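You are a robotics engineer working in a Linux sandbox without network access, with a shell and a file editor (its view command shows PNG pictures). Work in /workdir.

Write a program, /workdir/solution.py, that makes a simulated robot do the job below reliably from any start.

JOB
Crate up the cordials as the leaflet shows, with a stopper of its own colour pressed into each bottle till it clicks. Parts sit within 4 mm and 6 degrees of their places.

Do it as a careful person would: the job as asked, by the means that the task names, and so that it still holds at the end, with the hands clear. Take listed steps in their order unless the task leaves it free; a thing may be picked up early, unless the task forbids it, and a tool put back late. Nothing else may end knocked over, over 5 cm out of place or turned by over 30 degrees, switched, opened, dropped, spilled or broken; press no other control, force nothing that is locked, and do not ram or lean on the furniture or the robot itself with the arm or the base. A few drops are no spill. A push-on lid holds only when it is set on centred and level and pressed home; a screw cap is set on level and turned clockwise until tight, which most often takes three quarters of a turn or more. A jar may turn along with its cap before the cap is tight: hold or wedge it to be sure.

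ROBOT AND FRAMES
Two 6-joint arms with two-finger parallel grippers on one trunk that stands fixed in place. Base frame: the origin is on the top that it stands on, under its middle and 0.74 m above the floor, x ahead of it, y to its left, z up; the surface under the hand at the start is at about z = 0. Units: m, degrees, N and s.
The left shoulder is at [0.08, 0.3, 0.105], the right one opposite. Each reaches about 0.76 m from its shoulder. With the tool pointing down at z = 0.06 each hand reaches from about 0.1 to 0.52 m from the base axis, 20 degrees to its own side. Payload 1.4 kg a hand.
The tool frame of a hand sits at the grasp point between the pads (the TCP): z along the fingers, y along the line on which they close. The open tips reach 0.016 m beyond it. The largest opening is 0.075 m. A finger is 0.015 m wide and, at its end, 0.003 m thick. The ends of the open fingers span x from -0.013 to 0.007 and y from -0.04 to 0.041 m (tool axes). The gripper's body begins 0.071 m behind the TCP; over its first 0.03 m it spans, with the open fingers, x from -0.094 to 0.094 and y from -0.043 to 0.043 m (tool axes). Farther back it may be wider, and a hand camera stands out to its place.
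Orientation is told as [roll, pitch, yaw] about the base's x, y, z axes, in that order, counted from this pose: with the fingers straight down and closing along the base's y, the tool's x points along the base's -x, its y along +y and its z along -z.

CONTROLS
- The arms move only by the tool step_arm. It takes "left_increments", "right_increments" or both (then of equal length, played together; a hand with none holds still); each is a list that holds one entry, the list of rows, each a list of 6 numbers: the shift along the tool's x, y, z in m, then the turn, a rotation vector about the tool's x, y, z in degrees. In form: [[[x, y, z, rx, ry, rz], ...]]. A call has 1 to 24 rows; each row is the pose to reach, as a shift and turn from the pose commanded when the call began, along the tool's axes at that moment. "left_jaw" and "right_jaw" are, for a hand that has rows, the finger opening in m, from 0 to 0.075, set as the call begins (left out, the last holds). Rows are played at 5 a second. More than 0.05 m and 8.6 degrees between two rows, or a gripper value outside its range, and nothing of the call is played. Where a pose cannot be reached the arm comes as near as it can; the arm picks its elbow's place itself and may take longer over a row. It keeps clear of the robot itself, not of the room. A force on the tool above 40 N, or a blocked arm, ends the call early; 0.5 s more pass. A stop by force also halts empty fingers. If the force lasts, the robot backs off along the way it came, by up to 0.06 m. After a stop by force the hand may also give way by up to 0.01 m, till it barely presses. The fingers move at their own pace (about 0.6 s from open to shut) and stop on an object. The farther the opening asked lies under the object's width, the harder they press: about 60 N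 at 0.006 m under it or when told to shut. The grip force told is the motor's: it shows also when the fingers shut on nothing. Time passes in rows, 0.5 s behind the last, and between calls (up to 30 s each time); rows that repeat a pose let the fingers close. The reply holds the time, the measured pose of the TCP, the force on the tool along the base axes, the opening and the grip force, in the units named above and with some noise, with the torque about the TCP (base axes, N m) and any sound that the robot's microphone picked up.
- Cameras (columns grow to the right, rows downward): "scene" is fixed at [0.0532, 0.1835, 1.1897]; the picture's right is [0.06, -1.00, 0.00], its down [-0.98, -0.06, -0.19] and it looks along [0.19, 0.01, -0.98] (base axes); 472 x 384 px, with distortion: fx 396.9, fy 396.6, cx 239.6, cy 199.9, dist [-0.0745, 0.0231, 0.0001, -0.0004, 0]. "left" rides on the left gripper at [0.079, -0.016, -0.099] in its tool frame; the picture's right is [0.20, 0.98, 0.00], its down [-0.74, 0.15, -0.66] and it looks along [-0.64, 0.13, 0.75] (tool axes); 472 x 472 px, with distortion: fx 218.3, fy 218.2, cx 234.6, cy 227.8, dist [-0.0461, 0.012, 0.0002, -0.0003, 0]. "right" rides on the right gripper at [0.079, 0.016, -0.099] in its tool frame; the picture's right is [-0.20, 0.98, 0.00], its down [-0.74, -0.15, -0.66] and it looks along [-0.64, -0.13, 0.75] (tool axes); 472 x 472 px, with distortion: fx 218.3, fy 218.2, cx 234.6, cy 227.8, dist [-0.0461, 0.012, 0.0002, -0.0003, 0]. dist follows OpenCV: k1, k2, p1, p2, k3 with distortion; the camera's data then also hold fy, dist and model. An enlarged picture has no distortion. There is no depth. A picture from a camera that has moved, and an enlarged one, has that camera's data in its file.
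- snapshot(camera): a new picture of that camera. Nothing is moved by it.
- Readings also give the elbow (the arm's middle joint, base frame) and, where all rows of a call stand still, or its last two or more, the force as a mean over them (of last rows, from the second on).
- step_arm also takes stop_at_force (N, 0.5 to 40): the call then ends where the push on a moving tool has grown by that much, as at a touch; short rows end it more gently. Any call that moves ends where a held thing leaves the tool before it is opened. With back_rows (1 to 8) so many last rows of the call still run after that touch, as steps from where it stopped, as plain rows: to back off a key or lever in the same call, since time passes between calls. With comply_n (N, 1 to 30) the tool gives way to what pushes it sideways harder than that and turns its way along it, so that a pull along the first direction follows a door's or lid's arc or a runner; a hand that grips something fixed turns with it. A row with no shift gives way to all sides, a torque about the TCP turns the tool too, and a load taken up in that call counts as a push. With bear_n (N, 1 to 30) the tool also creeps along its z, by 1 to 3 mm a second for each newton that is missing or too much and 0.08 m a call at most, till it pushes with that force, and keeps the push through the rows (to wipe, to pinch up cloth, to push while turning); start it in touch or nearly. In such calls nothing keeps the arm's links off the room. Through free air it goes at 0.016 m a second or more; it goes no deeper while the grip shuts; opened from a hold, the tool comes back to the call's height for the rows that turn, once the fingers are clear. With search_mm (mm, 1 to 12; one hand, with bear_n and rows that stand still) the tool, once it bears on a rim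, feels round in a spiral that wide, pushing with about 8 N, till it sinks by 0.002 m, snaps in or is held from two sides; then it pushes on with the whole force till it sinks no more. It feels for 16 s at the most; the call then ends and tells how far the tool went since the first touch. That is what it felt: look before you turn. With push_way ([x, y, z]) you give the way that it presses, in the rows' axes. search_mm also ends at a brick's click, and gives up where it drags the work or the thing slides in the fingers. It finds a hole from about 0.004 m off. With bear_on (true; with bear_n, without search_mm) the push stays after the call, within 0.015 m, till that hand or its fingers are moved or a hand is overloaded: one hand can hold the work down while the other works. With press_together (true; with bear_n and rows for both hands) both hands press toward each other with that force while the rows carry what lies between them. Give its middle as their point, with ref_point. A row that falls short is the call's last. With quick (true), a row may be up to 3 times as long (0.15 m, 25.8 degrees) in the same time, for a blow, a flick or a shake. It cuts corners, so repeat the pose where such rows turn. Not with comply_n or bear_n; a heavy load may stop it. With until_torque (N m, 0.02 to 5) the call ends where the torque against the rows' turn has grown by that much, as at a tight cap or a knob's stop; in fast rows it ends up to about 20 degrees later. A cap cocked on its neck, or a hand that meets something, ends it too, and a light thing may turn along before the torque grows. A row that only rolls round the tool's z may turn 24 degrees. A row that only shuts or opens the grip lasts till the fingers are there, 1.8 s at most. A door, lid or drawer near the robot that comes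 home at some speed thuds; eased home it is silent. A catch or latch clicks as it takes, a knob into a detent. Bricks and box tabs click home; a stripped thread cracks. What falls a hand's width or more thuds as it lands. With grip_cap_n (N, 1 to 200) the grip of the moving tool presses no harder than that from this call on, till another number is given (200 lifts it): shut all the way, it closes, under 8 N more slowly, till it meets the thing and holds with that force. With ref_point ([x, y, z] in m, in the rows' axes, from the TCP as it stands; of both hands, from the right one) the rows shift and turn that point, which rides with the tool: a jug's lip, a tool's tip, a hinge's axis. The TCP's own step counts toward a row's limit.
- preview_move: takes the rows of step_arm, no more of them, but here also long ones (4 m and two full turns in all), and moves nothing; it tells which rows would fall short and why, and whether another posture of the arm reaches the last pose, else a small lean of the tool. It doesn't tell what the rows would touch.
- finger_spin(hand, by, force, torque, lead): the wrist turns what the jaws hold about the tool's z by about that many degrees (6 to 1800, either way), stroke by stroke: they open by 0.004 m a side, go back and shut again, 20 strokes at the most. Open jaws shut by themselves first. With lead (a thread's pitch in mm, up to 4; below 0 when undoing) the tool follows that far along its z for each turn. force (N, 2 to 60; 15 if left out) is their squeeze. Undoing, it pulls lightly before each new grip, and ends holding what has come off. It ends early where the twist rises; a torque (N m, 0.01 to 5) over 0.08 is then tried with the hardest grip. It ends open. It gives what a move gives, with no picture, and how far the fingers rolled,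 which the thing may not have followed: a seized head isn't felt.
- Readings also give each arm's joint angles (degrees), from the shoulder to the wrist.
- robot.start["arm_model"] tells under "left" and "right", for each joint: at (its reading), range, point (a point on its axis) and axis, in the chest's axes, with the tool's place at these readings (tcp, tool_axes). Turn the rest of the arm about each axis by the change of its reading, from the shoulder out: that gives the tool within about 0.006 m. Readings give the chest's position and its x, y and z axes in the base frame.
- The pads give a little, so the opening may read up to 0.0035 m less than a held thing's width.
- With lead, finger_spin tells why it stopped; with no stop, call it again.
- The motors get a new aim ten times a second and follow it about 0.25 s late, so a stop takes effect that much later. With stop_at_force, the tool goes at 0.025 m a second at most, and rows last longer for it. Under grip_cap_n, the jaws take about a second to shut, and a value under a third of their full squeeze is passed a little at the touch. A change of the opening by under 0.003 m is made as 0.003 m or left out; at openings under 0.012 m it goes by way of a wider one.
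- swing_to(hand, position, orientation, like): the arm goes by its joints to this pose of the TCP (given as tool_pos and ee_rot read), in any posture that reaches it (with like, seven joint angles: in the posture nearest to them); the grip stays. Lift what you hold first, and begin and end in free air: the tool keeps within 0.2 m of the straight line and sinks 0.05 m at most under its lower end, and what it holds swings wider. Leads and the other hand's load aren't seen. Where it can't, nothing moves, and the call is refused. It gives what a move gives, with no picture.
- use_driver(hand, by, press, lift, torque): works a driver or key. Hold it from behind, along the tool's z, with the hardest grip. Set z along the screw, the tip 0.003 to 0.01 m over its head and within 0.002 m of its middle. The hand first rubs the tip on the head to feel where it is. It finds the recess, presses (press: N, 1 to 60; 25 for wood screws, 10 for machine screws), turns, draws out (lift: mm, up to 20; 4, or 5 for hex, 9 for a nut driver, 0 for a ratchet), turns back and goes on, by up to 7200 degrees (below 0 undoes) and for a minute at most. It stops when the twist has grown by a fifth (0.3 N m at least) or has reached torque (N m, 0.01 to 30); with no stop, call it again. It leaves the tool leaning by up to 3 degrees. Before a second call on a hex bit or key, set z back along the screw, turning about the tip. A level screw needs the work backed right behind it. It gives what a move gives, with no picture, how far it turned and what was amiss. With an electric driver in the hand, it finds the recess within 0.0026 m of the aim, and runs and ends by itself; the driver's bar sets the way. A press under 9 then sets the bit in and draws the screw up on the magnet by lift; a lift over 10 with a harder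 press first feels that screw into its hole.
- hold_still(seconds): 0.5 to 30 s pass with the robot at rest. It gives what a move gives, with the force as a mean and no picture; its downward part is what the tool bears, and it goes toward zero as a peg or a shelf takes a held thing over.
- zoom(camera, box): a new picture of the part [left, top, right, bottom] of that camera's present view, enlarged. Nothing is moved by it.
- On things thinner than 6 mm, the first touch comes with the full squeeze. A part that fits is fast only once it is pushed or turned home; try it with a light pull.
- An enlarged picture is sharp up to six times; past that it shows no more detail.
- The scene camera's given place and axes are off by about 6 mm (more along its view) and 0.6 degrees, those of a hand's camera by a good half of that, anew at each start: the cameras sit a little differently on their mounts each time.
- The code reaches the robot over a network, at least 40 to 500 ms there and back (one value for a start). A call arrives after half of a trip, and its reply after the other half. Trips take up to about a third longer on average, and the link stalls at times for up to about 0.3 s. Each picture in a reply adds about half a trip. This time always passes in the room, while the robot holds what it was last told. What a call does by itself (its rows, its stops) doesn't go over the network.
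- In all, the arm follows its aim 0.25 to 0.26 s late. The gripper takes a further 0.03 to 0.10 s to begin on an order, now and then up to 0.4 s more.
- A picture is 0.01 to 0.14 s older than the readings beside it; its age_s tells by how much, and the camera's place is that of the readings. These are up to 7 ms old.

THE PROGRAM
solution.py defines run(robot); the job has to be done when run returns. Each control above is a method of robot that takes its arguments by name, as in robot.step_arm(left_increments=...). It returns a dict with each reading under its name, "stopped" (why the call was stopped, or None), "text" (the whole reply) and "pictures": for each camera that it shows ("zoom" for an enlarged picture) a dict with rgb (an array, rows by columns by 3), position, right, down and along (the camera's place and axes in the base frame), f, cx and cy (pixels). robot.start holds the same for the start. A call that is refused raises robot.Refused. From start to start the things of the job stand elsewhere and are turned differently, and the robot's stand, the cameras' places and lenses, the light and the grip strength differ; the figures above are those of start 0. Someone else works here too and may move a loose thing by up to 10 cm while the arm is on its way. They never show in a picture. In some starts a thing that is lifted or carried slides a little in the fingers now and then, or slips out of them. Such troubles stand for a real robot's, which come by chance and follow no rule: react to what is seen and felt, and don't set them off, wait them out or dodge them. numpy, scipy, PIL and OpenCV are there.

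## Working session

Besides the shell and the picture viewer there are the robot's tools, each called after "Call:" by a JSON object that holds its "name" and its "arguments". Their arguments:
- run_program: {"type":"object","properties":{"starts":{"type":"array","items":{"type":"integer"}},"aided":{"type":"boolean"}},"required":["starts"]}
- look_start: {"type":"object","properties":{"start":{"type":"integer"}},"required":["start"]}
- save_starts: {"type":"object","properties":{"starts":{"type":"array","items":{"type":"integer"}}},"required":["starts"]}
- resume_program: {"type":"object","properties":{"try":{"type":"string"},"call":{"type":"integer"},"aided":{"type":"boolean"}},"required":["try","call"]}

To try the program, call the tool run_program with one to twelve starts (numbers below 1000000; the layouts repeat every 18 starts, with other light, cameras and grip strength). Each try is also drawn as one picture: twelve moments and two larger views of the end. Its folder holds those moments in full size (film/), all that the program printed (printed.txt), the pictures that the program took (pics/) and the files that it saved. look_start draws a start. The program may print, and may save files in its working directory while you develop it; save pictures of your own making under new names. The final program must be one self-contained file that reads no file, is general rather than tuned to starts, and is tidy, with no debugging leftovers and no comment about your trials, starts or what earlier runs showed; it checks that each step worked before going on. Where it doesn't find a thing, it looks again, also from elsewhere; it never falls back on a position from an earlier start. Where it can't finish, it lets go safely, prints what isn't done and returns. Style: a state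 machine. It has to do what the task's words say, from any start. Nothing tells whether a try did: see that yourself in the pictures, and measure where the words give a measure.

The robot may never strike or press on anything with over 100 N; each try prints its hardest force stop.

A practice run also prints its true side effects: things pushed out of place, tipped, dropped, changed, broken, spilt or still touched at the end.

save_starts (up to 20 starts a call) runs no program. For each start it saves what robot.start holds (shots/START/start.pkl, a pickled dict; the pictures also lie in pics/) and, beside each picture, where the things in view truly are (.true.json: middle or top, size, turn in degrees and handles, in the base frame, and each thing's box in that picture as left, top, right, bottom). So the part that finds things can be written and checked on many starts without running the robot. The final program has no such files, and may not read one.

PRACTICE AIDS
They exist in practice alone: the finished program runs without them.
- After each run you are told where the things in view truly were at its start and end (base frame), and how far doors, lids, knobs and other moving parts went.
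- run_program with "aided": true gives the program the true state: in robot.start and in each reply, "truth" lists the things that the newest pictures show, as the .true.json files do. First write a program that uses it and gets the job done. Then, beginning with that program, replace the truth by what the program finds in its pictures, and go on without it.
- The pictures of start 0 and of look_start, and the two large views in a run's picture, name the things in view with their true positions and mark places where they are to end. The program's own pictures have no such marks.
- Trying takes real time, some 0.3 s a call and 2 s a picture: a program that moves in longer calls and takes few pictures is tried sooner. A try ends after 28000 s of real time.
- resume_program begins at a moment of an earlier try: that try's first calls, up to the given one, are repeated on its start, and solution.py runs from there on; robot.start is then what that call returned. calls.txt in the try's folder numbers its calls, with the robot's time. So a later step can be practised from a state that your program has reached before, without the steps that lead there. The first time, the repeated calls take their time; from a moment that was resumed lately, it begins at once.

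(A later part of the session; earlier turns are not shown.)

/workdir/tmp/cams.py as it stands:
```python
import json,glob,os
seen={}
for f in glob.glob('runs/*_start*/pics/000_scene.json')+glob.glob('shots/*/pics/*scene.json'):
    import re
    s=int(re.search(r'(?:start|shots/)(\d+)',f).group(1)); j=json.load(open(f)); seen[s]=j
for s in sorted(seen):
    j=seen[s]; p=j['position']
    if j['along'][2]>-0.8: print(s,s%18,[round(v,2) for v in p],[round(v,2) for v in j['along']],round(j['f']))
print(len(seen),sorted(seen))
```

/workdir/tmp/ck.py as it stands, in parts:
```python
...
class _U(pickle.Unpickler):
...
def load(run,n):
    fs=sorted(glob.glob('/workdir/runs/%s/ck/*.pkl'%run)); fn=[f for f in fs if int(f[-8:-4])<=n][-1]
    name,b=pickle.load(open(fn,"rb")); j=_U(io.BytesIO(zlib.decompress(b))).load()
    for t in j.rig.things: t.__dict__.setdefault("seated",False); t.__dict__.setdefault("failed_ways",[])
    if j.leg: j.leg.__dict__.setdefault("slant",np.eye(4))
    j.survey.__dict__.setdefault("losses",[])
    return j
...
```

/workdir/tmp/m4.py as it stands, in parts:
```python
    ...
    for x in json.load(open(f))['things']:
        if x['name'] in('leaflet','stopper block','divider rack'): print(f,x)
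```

View /workdir/tmp/a.png

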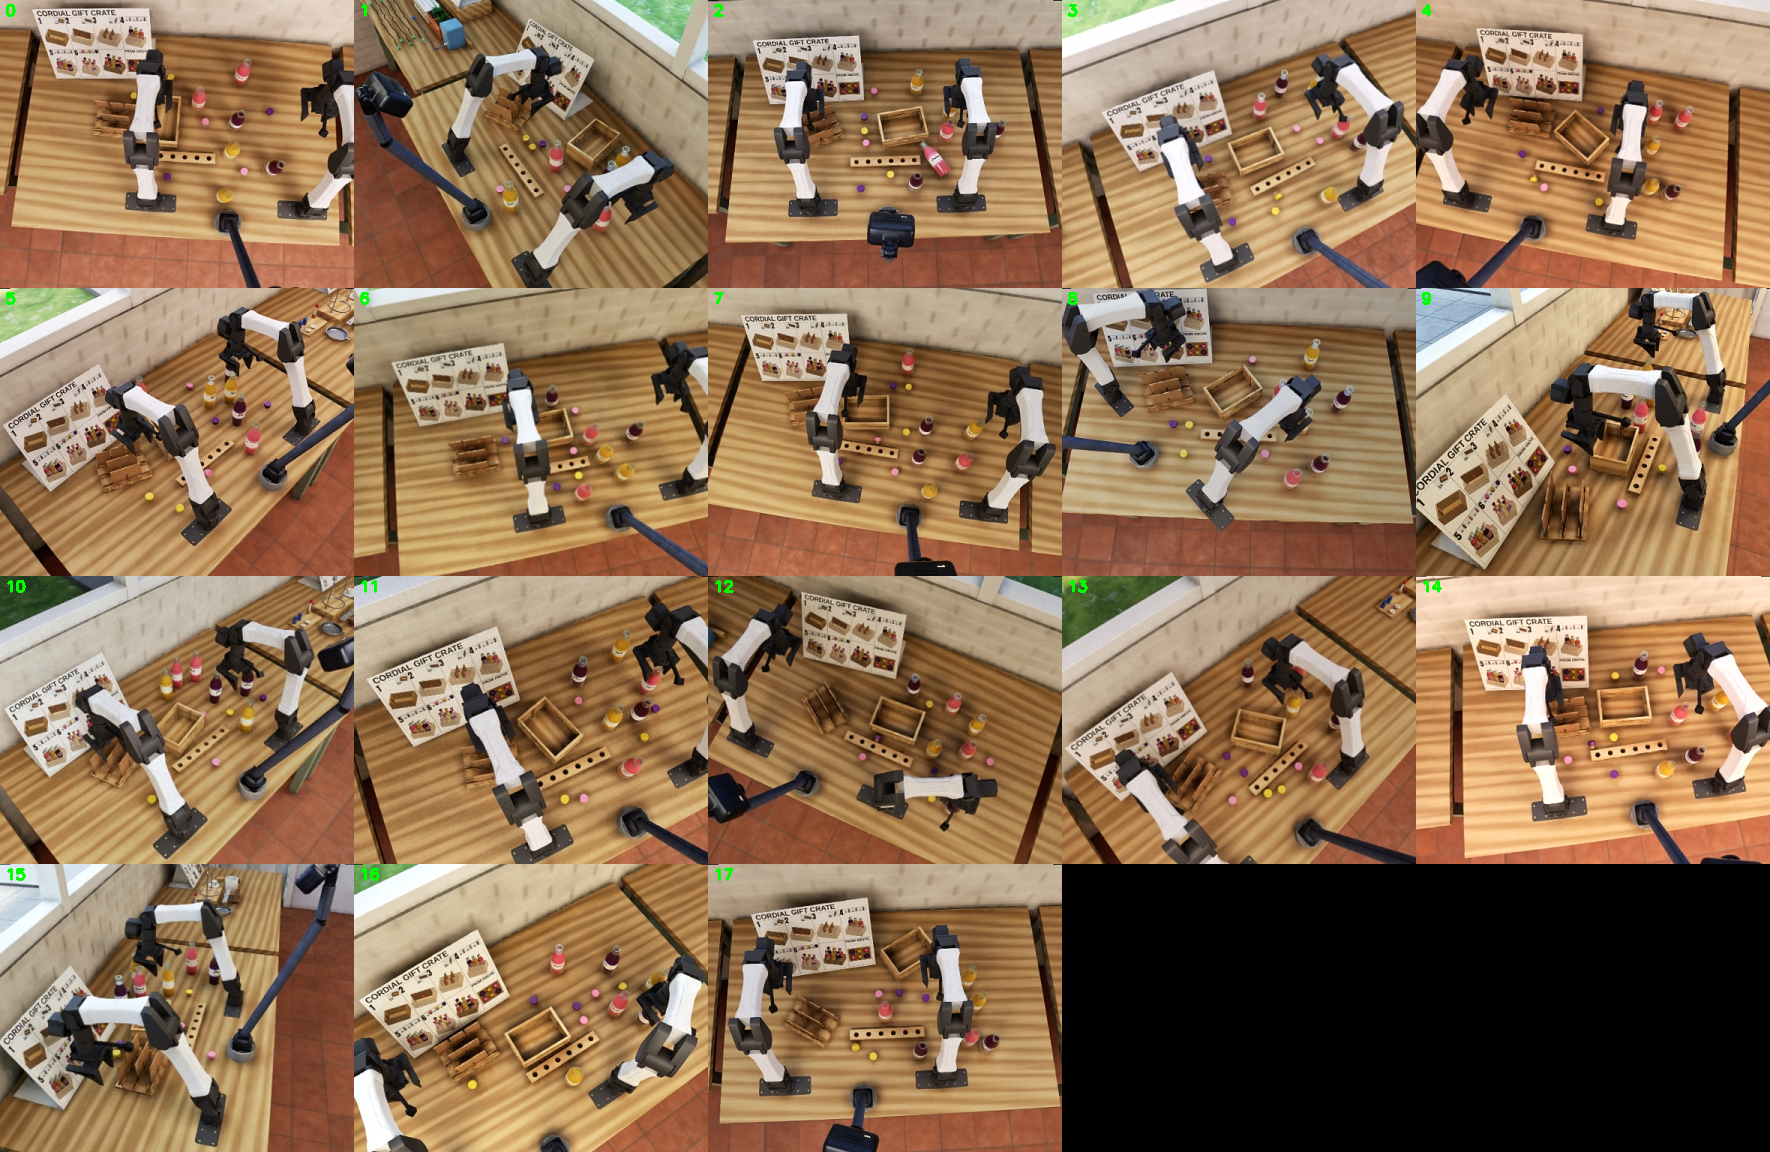

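```bash
cd /workdir; cat > tmp/cams2.py <<'E'
from ck import *
import re
out={}
for d in sorted(glob.glob('runs/0*_start*')):
    s=int(d.split('start')[1]); fs=sorted(glob.glob(d+'/ck/*.pkl'))
    if not fs or s in out: continue
    try:
        name,b=pickle.load(open(fs[0],'rb'))
        import ck
        j=ck._U(io.BytesIO(zlib.decompress(b))).load(); out[s]=j.rig.scene.value
    except Exception as e: print(d,repr(e)[:60])
for s in sorted(out):
    T=out[s]
    if T[2,2]>-0.8: print(s,s%18,T[:3,3].round(2),T[:3,2].round(2))
print(len(out))
for s in range(18):
    js=json.load(open(glob.glob(f'shots/{s}/pics/*scene.true.json')[0])); js=js['things'] if isinstance(js,dict) else js
    print(s,[(x['name'],np.round(x['centre'][:2],3),x.get('yaw')) for x in js if x['name'] in('leaflet','stopper block')])
E
./py tmp/cams2.py 2>&1 | tail -50; grep -n "class Leaflet" -A28 src/shapes.py
```

```text
19 1 [-0.78  1.2   1.05] [ 0.64 -0.6  -0.48]
22 4 [-0.15 -1.3   1.4 ] [ 0.26  0.65 -0.72]
26 8 [ 0.7  -0.83  0.84] [-0.34  0.64 -0.69]
29 11 [0.16 0.99 0.36] [ 0.3  -0.92 -0.27]
35 17 [ 0.01 -1.02  1.03] [ 0.22  0.68 -0.7 ]
37 1 [-0.68  1.11  1.25] [ 0.59 -0.55 -0.59]
45 9 [-0.27  1.19  0.91] [ 0.5  -0.68 -0.54]
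49 13 [-0.37 -0.76  1.15] [ 0.52  0.46 -0.72]
55 1 [-0.54  1.33  1.12] [ 0.49 -0.68 -0.54]
62 8 [-0.08 -0.02  0.64] [ 0.62 -0.12 -0.78]
67 13 [-0.49 -0.88  0.95] [ 0.62  0.54 -0.58]
69 15 [-0.8  -1.12  1.19] [ 0.58  0.58 -0.58]
73 1 [-0.52  1.05  1.42] [ 0.49 -0.52 -0.69]
75 3 [-0.31  0.94  1.41] [ 0.43 -0.54 -0.73]
76 4 [-0.66 -1.21  1.2 ] [ 0.56  0.58 -0.59]
77 5 [-0.24 -0.61  1.16] [ 0.44  0.48 -0.76]
78 6 [-0.44 -1.04  1.15] [ 0.45  0.7  -0.56]
81 9 [-0.08  1.16  1.08] [ 0.35 -0.65 -0.67]
87 15 [-0.05  0.96  0.97] [ 0.23 -0.75 -0.62]
91 1 [-0.25  0.98  1.07] [ 0.42 -0.62 -0.66]
98 8 [-0.37  0.23  0.85] [ 0.64 -0.3  -0.71]
99 9 [-0.64  1.36  1.12] [ 0.59 -0.61 -0.53]
101 11 [0.2  0.99 0.37] [ 0.24 -0.93 -0.29]
103 13 [-0.07 -0.99  0.39] [ 0.38  0.89 -0.26]
105 15 [-0.24 -0.59  0.94] [ 0.44  0.48 -0.76]
72
0 []
1 [('leaflet', array([0.621, 0.455]), -82.0)]
2 []
3 []
4 []
5 []
6 []
7 []
8 []
9 []
10 []
11 []
12 []
13 []
14 []
15 []
16 []
17 []
183:class Leaflet(Shape):
184-    """A board that faces along -x and leans back on a prop."""
185-    half, height, radius, front, ridge, back = 0.2103, 0.2663, 0.27, -0.0972, 0.0507, 0.0965
186-
187-    def __init__(self):
188-        self.solids = [Solid([(x, y, z) for x, z in ((self.front, 0), (self.ridge, self.height), (self.back, 0))
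189-                              for y in (-self.half, self.half)])]
190-
191-    def marks(self, step):
192-        """Its front edge, and spots of paper on its face: these have no tangent."""
193-        spots = [(self.front + (self.ridge - self.front) * z / self.height, y, z, *np.zeros(9))
194-                 for z in (0.01, 0.12, 0.24) for y in steps(0.015 - self.half, self.half - 0.015, 0.04)]
195-        return [self.edges(None, step)[0], np.array(spots)]
196-
197-    def edges(self, eye, step):
198-        P = np.array([(self.front, -self.half, 0.0007), (self.front, self.half, 0.0007),
199-                      (self.ridge, self.half, self.height), (self.ridge, -self.half, self.height)])
200-        return [line_edge(a, b, step, P.mean(0) - (a + b) / 2, WHITER) for a, b in zip(P, np.roll(P, -1, 0))]
201-
202-
203-class Turned(Shape):
204-    """A body of revolution. The profile runs from the bottom up: radius, height, and the paint of the face above."""
205-
206-    def __init__(self, profile, hulls, hue):
207-        self.profile, self.paints = np.array([p[:2] for p in profile]), [p[2] for p in profile]
208-        self.hue, self.height = hue, self.profile[:, 1].max()
209-        self.radius = np.hypot(self.height / 2, self.profile[:, 0].max())
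210-        around = np.arange(14) * np.pi / 7
211-        self.solids = [Solid(np.concatenate([circle(r, z, around) for r, z in hull])) for hull in hulls]
```

Call:
{"name": "save_starts", "arguments": {"starts": [108,109,110,111,112,113,114,115,116,117,118,119,120,121,122,123,124,125,126,127]}}

```text
shots/108: start.pkl, pics/000_scene.true.json, pics/000_right.true.json, pics/000_left.true.json
shots/109: start.pkl, pics/000_scene.true.json, pics/000_right.true.json, pics/000_left.true.json
shots/110: start.pkl, pics/000_scene.true.json, pics/000_right.true.json, pics/000_left.true.json
shots/111: start.pkl, pics/000_scene.true.json, pics/000_right.true.json, pics/000_left.true.json
shots/112: start.pkl, pics/000_scene.true.json, pics/000_right.true.json, pics/000_left.true.json
shots/113: start.pkl, pics/000_scene.true.json, pics/000_right.true.json, pics/000_left.true.json
shots/114: start.pkl, pics/000_scene.true.json, pics/000_right.true.json, pics/000_left.true.json
shots/115: start.pkl, pics/000_scene.true.json, pics/000_right.true.json, pics/000_left.true.json
shots/116: start.pkl, pics/000_scene.true.json, pics/000_right.true.json, pics/000_left.true.json
shots/117: start.pkl, pics/000_scene.true.json, pics/000_right.true.json, pics/000_left.true.json
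shots/118: start.pkl, pics/000_scene.true.json, pics/000_right.true.json, pics/000_left.true.json
shots/119: start.pkl, pics/000_scene.true.json, pics/000_right.true.json, pics/000_left.true.json
shots/120: start.pkl, pics/000_scene.true.json, pics/000_right.true.json, pics/000_left.true.json
shots/121: start.pkl, pics/000_scene.true.json, pics/000_right.true.json, pics/000_left.true.json
shots/122: start.pkl, pics/000_scene.true.json, pics/000_right.true.json, pics/000_left.true.json
shots/123: start.pkl, pics/000_scene.true.json, pics/000_right.true.json, pics/000_left.true.json
shots/124: start.pkl, pics/000_scene.true.json, pics/000_right.true.json, pics/000_left.true.json
shots/125: start.pkl, pics/000_scene.true.json, pics/000_right.true.json, pics/000_left.true.json
shots/126: start.pkl, pics/000_scene.true.json, pics/000_right.true.json, pics/000_left.true.json
shots/127: start.pkl, pics/000_scene.true.json, pics/000_right.true.json, pics/000_left.true.json
```

```bash
cd /workdir; ./py tmp/cams.py | tail -12; ./lg 029_start102 0 330 | grep -v "glide\|fit scene 0\|THING.*\(bottle\|stopper\)\|FOUND" | cut -c1-170 | head -130
```

```text
99 9 [-0.65, 1.36, 1.12] [0.59, -0.61, -0.53] 487
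101 11 [0.2, 0.99, 0.37] [0.24, -0.93, -0.29] 465
103 13 [-0.07, -0.99, 0.39] [0.38, 0.89, -0.26] 435
105 15 [-0.24, -0.59, 0.94] [0.44, 0.48, -0.76] 413
111 3 [-0.33, 1.39, 0.82] [0.43, -0.81, -0.4] 487
113 5 [-0.15, -0.69, 1.15] [0.34, 0.52, -0.78] 487
117 9 [-0.18, 1.2, 0.96] [0.43, -0.69, -0.59] 487
120 12 [-0.16, -1.44, 1.26] [0.26, 0.7, -0.66] 487
121 13 [0.03, 0.43, 0.99] [0.34, -0.5, -0.8] 381
123 15 [-0.4, -0.87, 1.12] [0.45, 0.56, -0.69] 487
127 1 [-0.64, 1.02, 1.35] [0.57, -0.5, -0.65] 487
62 [0, 1, 2, 3, 4, 5, 6, 7, 8, 9, 10, 11, 12, 13, 14, 15, 16, 17, 84, 85, 86, 87, 88, 89, 90, 91, 92, 93, 94, 95, 96, 97, 98, 99, 100, 101, 102, 103, 104, 105, 106, 107, 108, 109, 110, 111, 112, 113, 114, 115, 116, 117, 118, 119, 120, 121, 122, 123, 124, 125, 126, 127]
 0 PREPARE
 4 SEARCH
 15 fit scene 
 18 fit left 0.87 0.50 0.36 0.37 0.50 0.57 0.56 0.49 0.45 0.43 0.45 0.78
 20 fit left 0.72 0.48 0.34 0.69 0.38 0.54 0.30 0.43 0.37 0.54 0.56 0.54 0.55 0.46
 22 fit left 0.71 0.55 0.36 0.67 0.45 0.39 0.38 0.36 0.38 0.47 0.58 0.63 0.40 0.32 0.12 0.74
 25 fit left 0.80 0.55 0.78 0.32 0.37 0.36 0.48 0.38 0.54 0.55 0.50 0.48 0.29 0.50 0.75
 27 fit left 0.56 0.51 0.24 0.62 0.42 0.46 0.36 0.40 0.36 0.53 0.50 0.47 0.51 0.49 0.54 0.49
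 29 fit left 0.86 0.52 0.46 0.40 0.45 0.48 0.58 0.60 0.53 0.45 0.42 0.55
 31 fit left 0.85 0.53 0.40 0.51 0.47 0.35 0.53 0.54 0.62 0.43 0.49 0.19 0.58
 34 fit right 0.87 0.68 0.70 0.87 0.50 0.45 0.52 0.59 0.61 0.60 0.59
 37 fit right 0.79 0.72 0.31 0.83 0.52 0.56 0.39 0.68 0.54 0.50 0.45
 39 fit right 0.87 0.71 0.51 0.74 0.45 0.50 0.60 0.40 0.40
 41 fit right 0.92 0.60 0.41 0.52 0.36 0.50 0.39 0.57 0.51 0.67 0.45 0.38
 44 fit right 0.77 0.68 0.38 0.46 0.46 0.68 0.45 0.73 0.43 0.53
 47 fit right 0.65 0.57 0.25 0.38 0.38 0.33 0.55 0.40 0.38 0.47
 50 fit right 0.42 0.52 0.45 0.65 0.51 0.83 0.08 0.74
 52 fit left 0.75 0.93 0.35
 52 BETTER plum stopper [ 6.1 1. 41. 175.5 -0.6 -27.3] err[20.8 6.6 3.9] tilt 99.6/64
 52 fit left 0.75 0.93 0.61
 55 fit left 0.79 0.82 0.48 0.58 0.64 0.14
 55 fit right 0.60
 57 fit left 0.87 0.52 0.60 0.10
 57 fit right 0.39
 57 BETTER apple stopper [ 12.9 -0.4 14. 69.8 -20.1 -135.3] err[23. -1.1 -3.8] tilt 54.8/0
 57 fit left 0.87 0.52 0.60 0.55
 57 fit right 0.69
 59 fit left 0.66 0.08 0.63 0.52
 61 fit left 0.87 0.62
 63 fit right 0.76 0.70
 63 CHOOSE
 63 THING leaflet [633.9 96.6 133.2] unproven
 63 THING crate [ 391.8 -218.6 36.7] err[14.8 6.4 -0.3] tilt 0.1/0 
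 63 THING rack [322.5 82.3 13.1] 
 63 THING block [ 258.9 -195.3 8.9] unproven
 63 THING long divider [280.8 110. 55.1] err[-73.2 62. 0.1] tilt 0.5/0 
 63 THING short divider [322.7 82.5 55.2] err[9.7 6.5 0.2] tilt 0.1/0 
 63 THING short divider [363.7 55. 55.1] err[ 50.7 -21. 0.1] tilt 0.5/0 
 63 zero [ 1. 0.6 0.5 -2.6 -0.1 -0.7] mount [-1.1 -0.1 2.3 -0.1 -0.1 -0.1] sd [0.8 0.6 1. ]
 63 zero [ 1.7 -0.2 -1.2 -7.4 -2.7 -0.3] mount [ 2.1 -4.5 1.7 -0.2 -0.3 -0.2] sd [0.8 0.4 0.7]
 63 APPROACH crate [ 391.8 -218.6 36.7] right lean 0 [-91.5 -28. 74. ] price 0.2 to [ 391.9 -255.6 -0.3]
 64 go left [-41. -4. -1. -28. -15. -5.] miss [ 1.5 -0.4 0.3]
 66 go right [ 27. 12. -21. -12. -5. -23.] miss [-4.3 -4.6 -1.3]
 68 fit right 0.54 0.46 0.16 0.22 0.14 0.06 0.14
 69 go right [ 27. 19. -3. -25. -5. -23.] miss [-2.9 -2.4 0.6]
 69 REACH
 71 fit right crate n222 s0.41 err[13.8 6.3 -0.3] tilt 0.1/0
 71 fit scene crate n158 s0.68 err[15. 6.1 -0.3] tilt 0.1/0
 73 fit right crate n210 s0.40 err[14.4 4.7 -0.3] tilt 0.1/0
 73 fit right crate n199 s0.72 err[15.3 5.9 -0.3] tilt 0.1/0
 73 TROUBLE the crate is not between the fingers
 73 RECOVER
 75 CHOOSE
 75 APPROACH crate [ 392.3 -219.1 36.7] right lean 0 [91.5 28. 74. ] price 0.4 to [ 391.9 -242.6 -0.3]
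 76 go right [ -2. 12. -21. -19. 2. 6.] miss [-0.6 0.9 -4.4]
 78 fit right 0.85 0.47 0.60 0.53 0.60 0.24
 79 go right [ -2. 8. 11. -48. 2. 6.] miss [-0.5 -0.1 -0.6]
 79 REACH
 81 fit right 0.80 0.62 0.49 0.58 0.73
 81 fit scene crate n124 s0.81 err[15.1 6.3 -0.3] tilt 0.1/0
 83 fit right 0.61 0.52 0.45 0.63 0.73
 84 GRASP
 85 DRAW
 88 fit right 0.64 0.53 0.66 0.63 0.74
 88 fit scene crate n122 s0.89 err[16.3 6.2 -1. ] tilt 1.0/0 miss [ 4.1 -0.3 -0.7]
 91 fit right 0.65 0.51 0.67 0.58 0.67
 91 fit scene crate n120 s0.87 err[16.9 7. -1. ] tilt 0.9/0 miss [ 3.6 -0.5 -0.7]
 91 RELEASE
 94 VERIFY
 97 fit right crate n113 s0.76 err[15.8 7.1 0. ] tilt 0.0/0
 97 fit left crate n266 s0.83 err[15.7 7.3 0. ] tilt 0.0/0
 97 fit scene crate n117 s0.86 err[15.5 7.2 -0. ] tilt 0.1/0
 97 CHOOSE
 97 APPROACH long divider [282.2 110.3 55.1] right lean 36 [58. 0. 80.] price 2.4 to [ 393.6 -242.8 8. ]
 98 go left [-101. -31. 12. -8. -1. 0.] miss [-0. -0.3 0.1]
 100 go right [ 59. 39. -45. -29. -2. -2.] miss [ 1.4 -2.6 0.3]
 101 TRUTH NEW divider rack [313. 76. 13.] -125.0 0
 101 TRUTH NEW leaflet [620. 83. 133.] -81.0 0
 102 fit right 0.33 0.62 0.31
 103 go right [ 59. 34. -24. -45. -2. -2.] miss [ 1.2 -1.4 -2.2]
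 103 REACH
 104 fit right long divider n223 s0.59 err[-72.7 64.5 0.1] tilt 0.3/0
 107 fit right long divider n302 s0.56 err[-72.3 65.7 2.2] tilt 0.5/0
 108 GRASP
 109 LIFT
 111 TRUTH NEW short divider [274. 105. 78.] -126.0 0
 111 fit right long divider n223 s0.46 err[-73.1 65.2 27.2] tilt 1.6/0 miss [-110.7 353.6 31.3]
 111 BETTER long divider [-5. 12.9 14.3 3.7 6.2 -7.6] err[-73.1 65.2 27.2] tilt 1.6/0
 111 fit right long divider n119 s0.72 err[-82.8 70.1 39.8] tilt 7.1/0 miss [-125.8 355.7 44.2]
 112 CARRY
 115 go right [ 4. 17. -11. -12. 42. 85.] miss [-0.1 1.6 0.8]
 115 ALIGN
 116 TRUTH NEW short divider [ 385. -239. 127.] -90.0 8
 119 fit right 0.08 0.07 0.57 0.29 0.16
 119 fit left long divider n127 s0.10 err[ 38.6 -287.9 78.3] tilt 0.9/0 | crate n144 s0.83 err[14.8 8.2 -0. ] tilt 0.1/0 miss [ 1.1 0.5 82.3]
 119 fit scene long divider n26 s0.28 err[ 38.8 -290.5 78.3] tilt 0.9/0 | crate n129 s0.82 err[15.8 7.4 -0.1] tilt 0.1/0 miss [ 0.2 -1.3 82.4]
 119 BETTER long divider [-0.5 -2.3 0.3 -1.9 -6.7 0.5] err[ 38.8 -290.5 78.3] tilt 0.9/0
 119 fit right 0.54 0.57 0.59 0.38 0.16 0.50
 119 fit left long divider n136 s0.11 err[ 36.3 -292.9 77.5] tilt 8.3/0 | crate n138 s0.83 err[15.7 7.6 -0.1] tilt 0.1/0 miss [-0.8 1.5 82.1]
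 119 fit scene long divider n25 s0.58 err[ 36.2 -294.8 77.2] tilt 6.9/0 | crate n129 s0.81 err[16. 7.5 -0.1] tilt 0.1/0 miss [-1.3 -1.4 81.6]
 119 fit right 0.08 0.08 0.57 0.25 0.17
 119 fit left long divider n128 s0.08 err[ 38.6 -286.6 78.9] tilt 0.6/0 | crate n140 s0.83 err[15.4 8. 0. ] tilt 0.1/0 miss [ 0.4 1.8 82.9]
 119 fit scene long divider n27 s0.46 err[ 38.7 -292.2 79.3] tilt 0.6/0 | crate n126 s0.82 err[15.8 7.5 -0. ] tilt 0.1/0 miss [ 0.1 -3.3 83.4]
 119 BETTER long divider [-2.8 0.9 -3.3 1.4 1.7 -0.3] err[ 38.7 -292.2 79.3] tilt 0.6/0
 119 fit right 0.89 0.76 0.62 0.73 0.41
 119 fit left long divider n128 s0.11 err[ 35.3 -289.9 80.1] tilt 1.7/0 | crate n147 s0.82 err[15.4 8. 0. ] tilt 0.1/0 miss [-4.3 -2.3 84.1]
 119 fit scene long divider n32 s0.47 err[ 35.8 -292.6 80.5] tilt 1.8/0 | crate n124 s0.82 err[15.8 7.5 -0. ] tilt 0.1/0 miss [-4.3 -4.5 84.6]
 119 NEG long divider left seen 0.00 match 0.00 n136 s0.11 err[ 36.2 -294.8 77.2] tilt 6.9/0
 122 TRUTH NEW short divider [ 388. -237. 115.] -92.0 1
 124 fit right 0.51 0.70 0.55 0.61 0.31 0.24 0.47
 124 fit left long divider n132 s0.12 err[ 37.6 -288.8 66.3] tilt 1.2/0 | crate n140 s0.81 err[14.6 8.5 -0.1] tilt 0.1/0 miss [-0. -2.1 70.4]
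 124 fit scene long divider n60 s0.31 err[ 38. -291.4 66.6] tilt 1.6/0 | crate n117 s0.81 err[15.3 7.9 -0.1] tilt 0.1/0 miss [-0.5 -4.5 70.7]
 124 BETTER long divider [-10.8 1.6 -4.2 0.8 -1.3 -0.7] err[ 38. -291.4 66.6] tilt 1.6/0
 124 fit right 0.48 0.70 0.58 0.61 0.31 0.25 0.47
 124 fit left long divider n129 s0.24 err[ 35.1 -302.4 59.9] tilt 0.8/0 | crate n141 s0.81 err[14.6 8.6 -0.1] tilt 0.1/0 miss [ -3.1 -14.8 64. ]
 124 fit scene long divider n85 s0.27 err[ 35.4 -303.4 59.6] tilt 1.1/0 | crate n106 s0.78 err[15.2 7.8 -0.1] tilt 0.1/0 miss [ -3.5 -14.6 63.7]
 124 fit right 0.57 0.72 0.54 0.68 0.38 0.56 0.51
 124 fit left long divider n131 s0.12 err[ 37.3 -291.7 68.1] tilt 2.2/0 | crate n143 s0.81 err[15.1 8.3 -0. ] tilt 0.1/0 miss [-0.8 -5.6 72.1]
 124 fit scene long divider n68 s0.24 err[ 38.1 -291.9 68. ] tilt 2.2/0 | crate n118 s0.82 err[15.5 7.8 -0.1] tilt 0.1/0 miss [-0.5 -5.3 72.1]
 124 BETTER long divider [-7.7 1.4 1.8 0.7 5. -0.7] err[ 38.1 -291.9 68. ] tilt 2.2/0
 124 fit right 0.78 0.73
 124 fit left long divider n128 s0.28 err[ 25.9 -294.6 68.8] tilt 7.4/0 | crate n148 s0.80 err[15.5 7.9 -0.1] tilt 0.1/0 miss [-13.5 -11.9 73.2]
 124 fit scene long divider n53 s0.23 err[ 25.5 -294. 69.3] tilt 7.4/0 | crate n120 s0.82 err[16.3 7.4 -0.1] tilt 0.1/0 miss [-14.6 -10.9 73.8]
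 124 NEG long divider left seen 0.00 match 0.00 n129 s0.24 err[ 35.4 -303.4 59.6] tilt 1.1/0
 124 NEG long divider scene seen 0.00 match 0.00 n85 s0.27 err[ 35.4 -303.4 59.6] tilt 1.1/0
 124 TROUBLE the long divider is not seen in the fingers
 124 RECOVER
 124 LIFT
 128 fit left long divider n143 s0.29 err[ 35.1 -303.3 75.1] tilt 0.8/0 | crate n144 s0.81 err[14.9 8.2 -0.1] tilt 0.1/0 miss [ -3.3 -15.1 79.2]
 128 fit right long divider n255 s0.54 err[ 35. -303.3 75.1] tilt 0.9/0 | crate n103 s0.50 err[14.9 8.1 -0.1] tilt 0.1/0 miss [ -3.5 -15. 79.2]
```

```bash
cd /workdir; ./lg 029_start101 0 330 | grep -v "glide\|fit scene 0" | cut -c1-150 | awk 'NR<=75' ; echo ...;  ./lg 029_start101 0 2100 | grep  "THING\|zero" | head -22 | cut -c1-120
```

```text
 0 PREPARE
 4 SEARCH
 12 fit scene 
 12 FOUND leaflet scene [668.6 313.6 133.2] 
 12 FOUND crate scene [395.4 65.6 37. ] err[ -2.6 -45.4 -0. ] tilt 0.1/0
 12 FOUND rack scene [386.2 321.5 13.1] 
 12 FOUND block scene [240.7 71.2 9. ] 
 12 FOUND rhubarb bottle scene [ 156.5 -111.2 82.6] err[ -4.5 -45.2 -0.4] tilt 0.0/0
 12 FOUND plum bottle scene [ 546.3 -124. 82.5] err[ 9.3 -47. -0.5] tilt 0.0/0
 12 FOUND apple bottle scene [ 338.4 -173.1 82.5] err[ 3.4 -73.1 -0.5] tilt 0.0/0
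 12 FOUND rhubarb bottle scene [ 417.1 -425.2 82.5] err[ 17.1 -130.2 -0.5] tilt 0.0/0
 12 FOUND apple bottle scene [ 590.5 -392.2 82.5] err[ 23.5 -123.2 -0.5] tilt 0.0/0
 12 FOUND plum bottle scene [ 299.7 -240.6 82.5] err[-15.3 -42.6 -0.5] tilt 0.0/0
 15 fit left 0.32 0.11 0.16 0.61 0.21 0.25 0.28 0.14 0.05
 15 NEG plum bottle left seen 1.00 match -0.90 n39 s0.21 err[ 23.1 -130.5 -0.5] tilt 0.0/0
 15 NEG apple bottle left seen 1.00 match -1.00 n36 s0.25 err[ 22.8 -127.6 -0.5] tilt 0.0/0
 15 NEG apple bottle left seen 0.56 match -0.36 n23 s0.28 err[ 18.4 -131.4 -0.5] tilt 0.0/0
 15 NEG rhubarb bottle left seen 0.99 match -1.00 n34 s0.14 err[ 26.8 -177.5 -0.5] tilt 0.0/0
 15 NEG rhubarb bottle left seen 1.00 match -0.93 n45 s0.05 err[ 13.8 -132.2 -0.4] tilt 0.0/0
 17 fit left 0.24 0.16 0.47 0.47 0.12 0.22 0.05 0.05 0.30 0.10 0.13
 17 NEG crate left seen 0.00 match 0.00 n72 s0.24 err[ 31.9 -125.4 -0.2] tilt 0.1/0
 17 NEG plum bottle left seen 0.99 match -0.48 n40 s0.22 err[-15.3 -42.6 -0.5] tilt 0.0/0
 17 NEG plum bottle left seen 1.00 match -0.58 n33 s0.05 err[ 39.2 -121.3 -0.5] tilt 0.0/0
 17 NEG apple bottle left seen 0.56 match -0.46 n27 s0.05 err[ 41. -119.5 -0.5] tilt 0.0/0
 17 NEG apple bottle left seen 1.00 match -0.80 n26 s0.30 err[ 34.5 -123.2 -0.5] tilt 0.0/0
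 17 NEG rhubarb bottle left seen 1.00 match -1.00 n23 s0.10 err[ 45.4 -169.9 -0.5] tilt 0.0/0
 17 NEG rhubarb bottle left seen 1.00 match -1.00 n43 s0.13 err[ 29.6 -125.6 -0.4] tilt 0.0/0
 19 fit left 0.10 0.28 0.52 0.13 0.25 0.26 0.02 0.04
 19 NEG crate left seen 0.00 match 0.00 n58 s0.10 err[ 19.2 -126.2 -0.2] tilt 0.1/0
 19 NEG plum bottle left seen 1.00 match -1.00 n38 s0.13 err[ 24.8 -123.4 -0.5] tilt 0.0/0
 19 NEG apple bottle left seen 1.00 match -1.00 n37 s0.25 err[ 24.9 -121.8 -0.5] tilt 0.0/0
 19 NEG apple bottle left seen 1.00 match -0.56 n43 s0.26 err[ 19.9 -123. -0.5] tilt 0.0/0
 19 NEG rhubarb bottle left seen 0.82 match -1.00 n17 s0.02 err[ 28.5 -170.5 -0.5] tilt 0.0/0
 19 NEG rhubarb bottle left seen 0.47 match -0.43 n32 s0.04 err[ 15.4 -123.9 -0.4] tilt 0.0/0
 21 fit left 0.29 0.15 0.17 0.39 0.18 0.04 0.16 0.19 0.16 0.20
 21 NEG crate left seen 0.00 match 0.00 n78 s0.29 err[ 28.6 -135. -0.2] tilt 0.1/0
 21 NEG rack left seen 0.00 match 0.00 n0 s0.00 
 21 NEG plum bottle left seen 1.00 match -0.01 n34 s0.18 err[-15.3 -42.6 -0.5] tilt 0.0/0
 21 NEG plum bottle left seen 1.00 match -0.85 n32 s0.04 err[ 35.3 -131.1 -0.5] tilt 0.0/0
 21 NEG apple bottle left seen 1.00 match -0.22 n33 s0.16 err[ 36.7 -129.9 -0.5] tilt 0.0/0
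 21 NEG apple bottle left seen 1.00 match -0.35 n22 s0.19 err[ 30.5 -132.5 -0.5] tilt 0.0/0
 21 NEG rhubarb bottle left seen 0.75 match -0.26 n21 s0.16 err[ 40.8 -179.9 -0.5] tilt 0.0/0
 21 NEG rhubarb bottle left seen 1.00 match -0.25 n37 s0.20 err[ 25.7 -134.4 -0.4] tilt 0.0/0
 23 fit left 0.24 0.20 0.34 0.29 0.20 0.23 0.13 0.17 0.20 0.20 0.08
 23 NEG crate left seen 0.00 match 0.00 n64 s0.24 err[ 23.2 -124.2 -0.2] tilt 0.1/0
 23 NEG rack left seen 0.00 match 0.00 n0 s0.00 
 23 NEG plum bottle left seen 0.97 match -1.00 n32 s0.13 err[ 29.5 -121.1 -0.5] tilt 0.0/0
 23 NEG apple bottle left seen 1.00 match -0.11 n33 s0.17 err[ 30.3 -119.5 -0.5] tilt 0.0/0
 23 NEG apple bottle left seen 1.00 match -0.66 n37 s0.20 err[ 24.7 -121.7 -0.5] tilt 0.0/0
 23 NEG rhubarb bottle left seen 0.53 match -0.55 n29 s0.20 err[ 34.2 -168.9 -0.5] tilt 0.0/0
 23 NEG rhubarb bottle left seen 1.00 match -0.40 n42 s0.08 err[ 20. -123. -0.4] tilt 0.0/0
 25 fit left 0.12 0.09 0.33 0.18 0.25 0.12 0.28 0.14
 25 NEG crate left seen 0.00 match 0.00 n62 s0.12 err[ 18.5 -127.6 -0.2] tilt 0.1/0
 25 NEG plum bottle left seen 1.00 match -0.76 n40 s0.18 err[ 24.1 -124.7 -0.5] tilt 0.0/0
 25 NEG apple bottle left seen 0.98 match -0.67 n36 s0.25 err[ 24.2 -123.3 -0.5] tilt 0.0/0
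 25 NEG apple bottle left seen 1.00 match -0.34 n30 s0.12 err[ 19.2 -124.7 -0.5] tilt 0.0/0
 25 NEG rhubarb bottle left seen 1.00 match -0.24 n32 s0.28 err[ 27.9 -172.1 -0.5] tilt 0.0/0
 25 NEG rhubarb bottle left seen 0.95 match -0.30 n33 s0.14 err[ 14.6 -125.4 -0.4] tilt 0.0/0
 27 fit left 0.24 0.26 0.27 0.37 0.32 0.14 0.08 0.16 0.44 0.24
 27 NEG crate left seen 0.00 match 0.00 n69 s0.24 err[ 22.6 -134.7 -0.2] tilt 0.1/0
 27 NEG plum bottle left seen 0.75 match -0.27 n25 s0.32 err[ 10.6 -52. -0.5] tilt 0.0/0
 27 NEG plum bottle left seen 1.00 match 0.10 n33 s0.14 err[ 28.5 -131.2 -0.5] tilt 0.0/0
 27 NEG rhubarb bottle left seen 1.00 match -0.85 n34 s0.24 err[ 19.1 -133.3 -0.4] tilt 0.0/0
 29 fit right 0.14 0.12 0.33 0.07 0.08 0.27 0.01
 29 NEG crate right seen 0.00 match 0.00 n89 s0.14 err[ 5.7 -128.3 -0.2] tilt 0.1/0
 29 NEG plum bottle right seen 0.49 match -0.96 n9 s0.07 err[ 9.4 -127. -0.5] tilt 0.0/0
 29 NEG apple bottle right seen 0.81 match -1.00 n18 s0.08 err[ 7.5 -125.9 -0.5] tilt 0.0/0
 29 NEG rhubarb bottle right seen 0.86 match -0.54 n20 s0.01 err[ -0. -123.4 -0.4] tilt 0.0/0
 32 fit right 0.22 0.26 0.25 0.39 0.34 0.10 0.15 0.13 0.15
 32 NEG crate right seen 0.00 match 0.00 n72 s0.22 err[ 22.6 -124.5 -0.2] tilt 0.1/0
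 32 NEG plum bottle right seen 0.73 match -0.89 n51 s0.10 err[-15.3 -42.6 -0.5] tilt 0.0/0
 32 NEG plum bottle right seen 1.00 match -1.00 n44 s0.15 err[ 28.9 -121.4 -0.5] tilt 0.0/0
 32 NEG apple bottle right seen 0.50 match -0.91 n50 s0.13 err[ 24.1 -121.9 -0.5] tilt 0.0/0
 32 NEG rhubarb bottle right seen 1.00 match -0.70 n50 s0.15 err[ 19.4 -123.1 -0.4] tilt 0.0/0
 35 fit right 0.31 0.13 0.26 0.26 0.34 0.07 0.09 0.06 0.29 0.08
...
 218 THING leaflet [682.3 228.9 132.9] unproven
 218 THING crate [411.8 -10. 36.3] err[ 13.8 -121. -0.7] tilt 0.3/0 unproven
 218 THING rack [398.6 220.8 13.1] unproven
 218 THING block [256.8 -13.9 9.1] unproven
 218 THING long divider [447.2 210.1 55.4] err[ 20.2 -119.9 0.4] tilt 1.0/0 
 218 THING short divider [397. 221.1 54.9] err[ 18. -120.9 -0.1] tilt 0.5/0 
 218 THING short divider [346.6 232.8 54.7] err[ -32.4 -109.2 -0.3] tilt 0.6/0 
 218 THING plum bottle [ 328.3 -313.7 82.5] err[ 13.3 -115.7 -0.5] tilt 0.0/0 unproven
 218 THING plum bottle [ 555.5 -195.3 82.5] err[ 18.5 -118.3 -0.5] tilt 0.0/0 unproven
 218 THING apple bottle [ 584.9 -383.7 82.5] err[ 17.9 -114.7 -0.5] tilt 0.0/0 unproven
 218 THING apple bottle [ 348.8 -217. 82.6] err[ 13.8 -117. -0.4] tilt 0.0/0 unproven
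 218 THING rhubarb bottle [ 422.2 -457.9 82.5] err[ 22.2 -162.9 -0.5] tilt 0.0/0 unproven
 218 THING rhubarb bottle [ 171.2 -182.9 82.7] err[ 10.2 -116.9 -0.3] tilt 0.0/0 unproven
 218 THING plum stopper [ 315.6 -296.5 14.9] err[ 5.6 -13.5 -0.1] tilt 87.7/0 unproven
 218 THING plum stopper [529.5 195.2 14.9] err[ 31.5 -136.8 -0.1] tilt 177.2/0 unproven
 218 THING apple stopper [ 247.7 -296.5 14.5] err[ 11.7 -110.5 -0.5] tilt 0.0/0 unproven
 218 THING apple stopper [174.6 54.6 14.4] err[ 9.6 -114.4 -0.6] tilt 0.0/0 unproven
 218 THING rhubarb stopper [148.8 -4.9 14.5] err[ 9.8 -114.9 -0.5] tilt 0.0/0 unproven
 218 THING rhubarb stopper [ 446.6 -488.8 13. ] err[ -11.4 -449.8 -2. ] tilt 64.0/0 unproven
 218 zero [0. 0. 0. 0. 0. 0.] mount [0. 0. 0. 0. 0. 0.] sd [3.5 3.5 3.5]
 218 zero [0. 0. 0. 0. 0. 0.] mount [0. 0. 0. 0. 0. 0.] sd [3.5 3.5 3.5]
```

```bash
cd /workdir; ./lg 029_start103 0 260 | grep -v "glide\|fit scene 0" | cut -c1-150 | awk 'NR<=130'
```

```text
 0 PREPARE
 3 SEARCH
 12 fit scene 
 12 FOUND block scene [ 236.6 -113.5 9. ] 
 12 FOUND apple bottle scene [ 362.3 -331.8 82.5] err[-14.7 -20.8 -0.5] tilt 0.0/0
 12 FOUND plum bottle scene [ 209.8 -387.3 82.5] err[-3.2 -7.3 -0.5] tilt 0.0/0
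 12 FOUND apple bottle scene [ 333.3 -510.9 82.5] err[ 5.3 5.1 -0.5] tilt 0.0/0
 12 FOUND rhubarb bottle scene [ 468.8 -416. 82.6] err[ 3.8 5. -0.4] tilt 0.0/0
 12 FOUND rhubarb stopper scene [255.7 89.6 14.5] err[ 61.7 240.6 -0.5] tilt 0.0/0
 12 FOUND rhubarb stopper scene [ 185. -169.1 14.5] err[ -9. -18.1 -0.5] tilt 0.0/0
 12 FOUND plum stopper scene [301.9 -3. 14.5] err[-13.1 -21. -0.5] tilt 0.0/0
 12 FOUND plum stopper scene [664.2 229.4 14.5] err[349.2 211.4 -0.5] tilt 0.0/0
 12 FOUND apple stopper scene [188.8 -10.5 15. ] 
 12 FOUND apple stopper scene [620.1 163.6 13. ] 
 15 fit left 0.55 0.39 0.43 0.29 0.29 0.32 0.07 0.38
 15 NEG apple stopper left seen 0.98 match -0.82 n20 s0.07 err[-4.3 0.7 0.1] tilt 85.7/0
 17 fit left 0.72 0.10
 17 BETTER apple stopper [-0.3 -5.6 -0. -3.9 1.6 0.3] err[-6.3 1.1 0. ] tilt 85.5/0
 17 fit left 0.71 0.07
 17 fit left 0.88 0.08
 17 BETTER apple stopper [-0.1 -5.4 -0. -4.1 0.6 0.3] err[-6.2 4.8 -0. ] tilt 86.1/0
 17 fit left 0.78 0.08
 17 NEG apple stopper left seen 0.98 match -1.00 n54 s0.10 err[-6.3 1.1 0. ] tilt 85.5/0
 17 LOST apple stopper [193.7 8.1 15. ]
 17 FOUND crate left [ 383.4 -156.9 37. ] err[-13.6 -22.9 -0. ] tilt 0.0/0
 17 FOUND plum bottle left [ 596.1 -291. 82.5] err[-11.9 -19. -0.5] tilt 0.0/0
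 17 FOUND rhubarb bottle left [ 117.7 -205.2 82.5] err[ -7.3 -37.2 -0.5] tilt 0.0/0
 17 FOUND apple stopper left [189.3 -22.7 14.5] err[12.3 17.3 -0.5] tilt 0.0/0
 19 fit left 0.78 0.44 0.36 0.43 0.43 0.20 0.44 0.29 0.44
 19 NEG plum stopper left seen 1.00 match -0.32 n18 s0.20 err[287.1 219. -0.5] tilt 0.0/0
 19 NEG apple stopper left seen 1.00 match -0.98 n24 s0.29 err[451.2 163.6 -0.9] tilt 62.2/0
 21 fit left 0.21 0.27
 21 BETTER plum stopper [-19.2 -5.8 6.7 -10.2 63.2 15.6] err[295.5 213.8 -0.5] tilt 0.0/0
 21 fit left 0.29 0.30
 21 fit left 0.24 0.21
 21 BETTER plum stopper [ -1.9 19.7 14.9 67.4 70.2 -67.6] err[295.1 222.4 -0.5] tilt 0.0/0
 21 fit left 0.24 0.31
 21 NEG plum stopper left seen 1.00 match -0.39 n40 s0.29 err[297.9 215.5 -2.2] tilt 66.7/0
 21 NEG plum stopper scene seen 0.91 match -0.39 n31 s0.27 err[297.9 215.5 -2.2] tilt 66.7/0
 21 LOST plum stopper [708.9 237.5 12.8]
 23 fit left 0.27
 23 BETTER apple stopper [ -8.3 1. 28. 3.1 116.3 -0.3] 
 23 fit left 0.38
 23 fit left 0.25
 23 BETTER apple stopper [ 6.5 -25.3 26.8 -93.9 21.4 21.7] 
 23 fit left 0.20
 23 NEG apple stopper left seen 1.00 match -0.93 n44 s0.38 
 23 LOST apple stopper [656.8 163.5 14.5]
 23 FOUND rack left [420.5 142.6 13. ] err[ -1.5 -37.4 -0. ] tilt 0.0/0
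 23 FOUND plum stopper left [411. -13.7 14.5] err[ 0. -35.7 -0.5] tilt 0.0/0
 23 FOUND apple stopper left [677. 12.6 14.5] 
 26 fit left 0.55 0.25 0.50 0.60 0.66 0.30 0.49 0.48 0.33 0.23 0.44 0.13 0.30 0.17
 29 fit left 0.38 0.26 0.46 0.47 0.59 0.23 0.47 0.26 0.48 0.39 0.18 0.17 0.34 0.36 0.04 0.32
 29 NEG apple bottle left seen 0.73 match -0.27 n34 s0.26 err[ -4.8 -37.6 -0.5] tilt 0.0/0
 29 NEG apple stopper left seen 1.00 match -0.62 n16 s0.34 err[474.5 6. -0.5] tilt 0.0/0
 29 NEG rhubarb stopper left seen 0.74 match -0.90 n11 s0.04 err[ -0.7 -33.2 -0.4] tilt 0.0/0
 31 fit left 0.46 0.16 0.25 0.23
 31 fit left 0.54 0.54 0.62 0.66
 33 fit left 0.88 0.17
 33 fit left 0.94 0.16
 33 NEG apple stopper left seen 1.00 match -0.61 n34 s0.17 err[474.7 4.6 -0.5] tilt 0.0/0
 33 NEG apple stopper scene seen 1.00 match 0.00 n35 s0.02 err[474.7 4.6 -0.5] tilt 0.0/0
 33 LOST apple stopper [674.7 11.6 14.5]
 35 fit left 0.65 0.83 0.20 0.46
 35 NEG rhubarb stopper left seen 0.32 match -0.62 n14 s0.46 err[ -1.4 -33.3 -0.5] tilt 0.0/0
 35 FOUND apple stopper left [174.9 -76.8 14.5] err[ -2.1 -36.8 -0.5] tilt 0.0/0
 37 fit left 0.75 0.63 0.48 0.61 0.75 0.52 0.42 0.43 0.45 0.64 0.70 0.76 0.55
 39 fit left 0.30 0.41 0.57 0.45 0.10 0.24 0.31 0.15 0.10 0.03
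 39 NEG crate left seen 0.00 match 0.00 n60 s0.30 err[ -0.5 -38. -0.4] tilt 0.1/0
 39 NEG plum bottle left seen 1.00 match 0.01 n37 s0.10 err[ -4.5 -34. -0.5] tilt 0.0/0
 39 NEG apple bottle left seen 0.98 match -0.24 n30 s0.24 err[ -2.3 -38.5 -0.5] tilt 0.0/0
 41 fit left 0.26 0.11 0.11
 41 NEG crate left seen 0.00 match 0.00 n206 s0.26 err[ -0.9 -38.3 -0.4] tilt 0.1/0
 43 fit left 0.22 0.10
 43 BETTER plum bottle [ 4.1 -5.3 0. -0. -0. -0.2] err[ -4.7 -34.6 -0.5] tilt 0.0/0
 43 fit left 0.22 0.18
 43 fit left 0.91 0.54
 45 fit left 0.83 0.61 0.71
 47 fit left 0.15 0.30 0.32 0.22 0.15 0.16 0.18 0.27 0.21 0.40 0.29 0.13 0.17 0.12
 47 NEG crate left seen 0.00 match 0.00 n68 s0.15 err[ -0.2 -38.3 -0.5] tilt 0.1/0
 47 NEG rack left seen 0.00 match 0.00 n0 s0.00 err[ -1.9 -34.6 0.1] tilt 0.0/0
 47 NEG apple bottle left seen 1.00 match -0.28 n33 s0.27 err[ -5.4 -38.9 -0.4] tilt 0.1/0
 49 fit left 0.25 0.58 0.08 0.08 0.02
 49 NEG crate left seen 0.00 match 0.00 n224 s0.25 err[ -0.2 -38.4 -0.5] tilt 0.1/0
 51 fit left 0.53 0.50 0.55 0.18
 53 fit left 0.11 0.21 0.15 0.20
 53 fit left 0.62 0.59 0.58 0.69
 55 fit right 0.69 0.78 0.56 0.60 0.57 0.51 0.38 0.62 0.61 0.48 0.37 0.48 0.60
 58 fit right 0.90 0.80 0.57 0.72 0.64 0.71 0.66 0.30 0.42 0.38 0.47
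 62 fit right 0.62 0.62 0.32 0.43 0.53 0.38 0.31 0.31 0.56 0.42 0.44 0.24
 65 fit right 0.90 0.82 0.54 0.57 0.72 0.61 0.68 0.75 0.33 0.45 0.68
 67 fit right 0.63 0.76 0.60 0.61 0.67 0.45 0.62 0.65 0.38 0.47 0.65
 69 fit right 0.68 0.74 0.56 0.63 0.51 0.71 0.63 0.63
 71 fit right 0.88 0.81 0.57 0.55 0.74 0.62 0.74 0.69 0.71 0.40 0.52
 73 fit left 0.80 0.73 0.57
 73 fit right 0.79 0.44 0.77 0.70 0.76
 76 fit left 0.79 0.72
 76 fit right 0.91 0.65 0.74
 78 fit right 0.90 0.74 0.67
 80 fit left 0.93 0.66 0.60
 82 fit right 0.97 0.67
 82 CHOOSE
 82 THING leaflet MISSING 
 82 THING crate [ 398.7 -173. 36.5] err[ 1.7 -39. -0.5] tilt 0.0/0 
 82 THING rack [425.8 142. 13. ] 
 82 THING block [ 246.2 -136.5 8.7] unproven
 82 THING long divider [473.6 155.7 55.4] err[ 3.6 -37.3 0.4] tilt 0.9/0 
 82 THING short divider [426.5 143.3 55.1] err[ 4.5 -36.7 0.1] tilt 1.4/0 
 82 THING short divider [379.2 129. 54.7] err[ 5.2 -37. -0.3] tilt 1.3/0 
 82 THING plum bottle [ 608.5 -314.5 82.5] err[ 0.5 -42.5 -0.5] tilt 0.1/0 
 82 THING plum bottle [ 210.5 -417. 82.3] err[ -2.5 -37. -0.7] tilt 0.0/0 
 82 THING apple bottle [ 323.5 -555.9 82.6] err[ -4.5 -39.9 -0.4] tilt 0.1/0 
 82 THING apple bottle [ 376.4 -350.7 82.5] err[ -0.6 -39.7 -0.5] tilt 0.1/0 
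 82 THING rhubarb bottle [ 124.6 -203. 82.6] err[ -0.4 -35. -0.4] tilt 0.0/0 
 82 THING rhubarb bottle [ 462.9 -462. 82.7] err[ -2.1 -41. -0.3] tilt 0.1/0 
 82 THING plum stopper [414.7 -15.8 14.5] err[ 3.7 -37.8 -0.5] tilt 0.0/0 
 82 THING plum stopper [318.8 -18.7 14.4] err[ 3.8 -36.7 -0.6] tilt 0.0/0 
 82 THING apple stopper [178.4 -75.3 14.6] err[ 1.4 -35.3 -0.4] tilt 0.0/0 
 82 THING apple stopper [202.1 -29.3 14.6] err[25.1 10.7 -0.4] tilt 0.0/0 
 82 THING rhubarb stopper [ 194.4 -187.4 14.7] err[ 0.4 -36.4 -0.3] tilt 0.0/0 
 82 THING rhubarb stopper [273.7 83.5 14.6] err[ 4.7 -36.5 -0.4] tilt 0.0/0 
 82 zero [-2.2 2.4 -4.6 0.3 0.8 0.4] mount [-6.9 -1.4 -5.6 0.3 0.3 0.5] sd [0.8 0.6 0.8]
 82 zero [-1.4 -1.7 2. 1.7 1.7 3.2] mount [ 0.5 0.2 -4.7 -0.3 -0. -0.1] sd [0.8 0.7 1. ]
 82 APPROACH crate [ 398.7 -173. 36.5] right lean 10 [ 0. -61. 74.] price 0.1 to [ 398.7 -136. -0.5]
 84 go right [ 16. 20. -32. -7. 4. 17.] miss [1.1 1.9 1.6]
 86 fit right 0.72 0.65 0.60 0.57 0.47 0.76 0.25
 87 go right [ 16. 23. -9. -23. 4. 16.] miss [-1.5 -1. -0.4]
 87 REACH
 89 fit right crate n194 s0.59 err[ 1.7 -37.3 -0.5] tilt 0.0/0
 89 fit scene crate n172 s0.75 err[ 1.9 -38.6 -0.5] tilt 0.0/0
```

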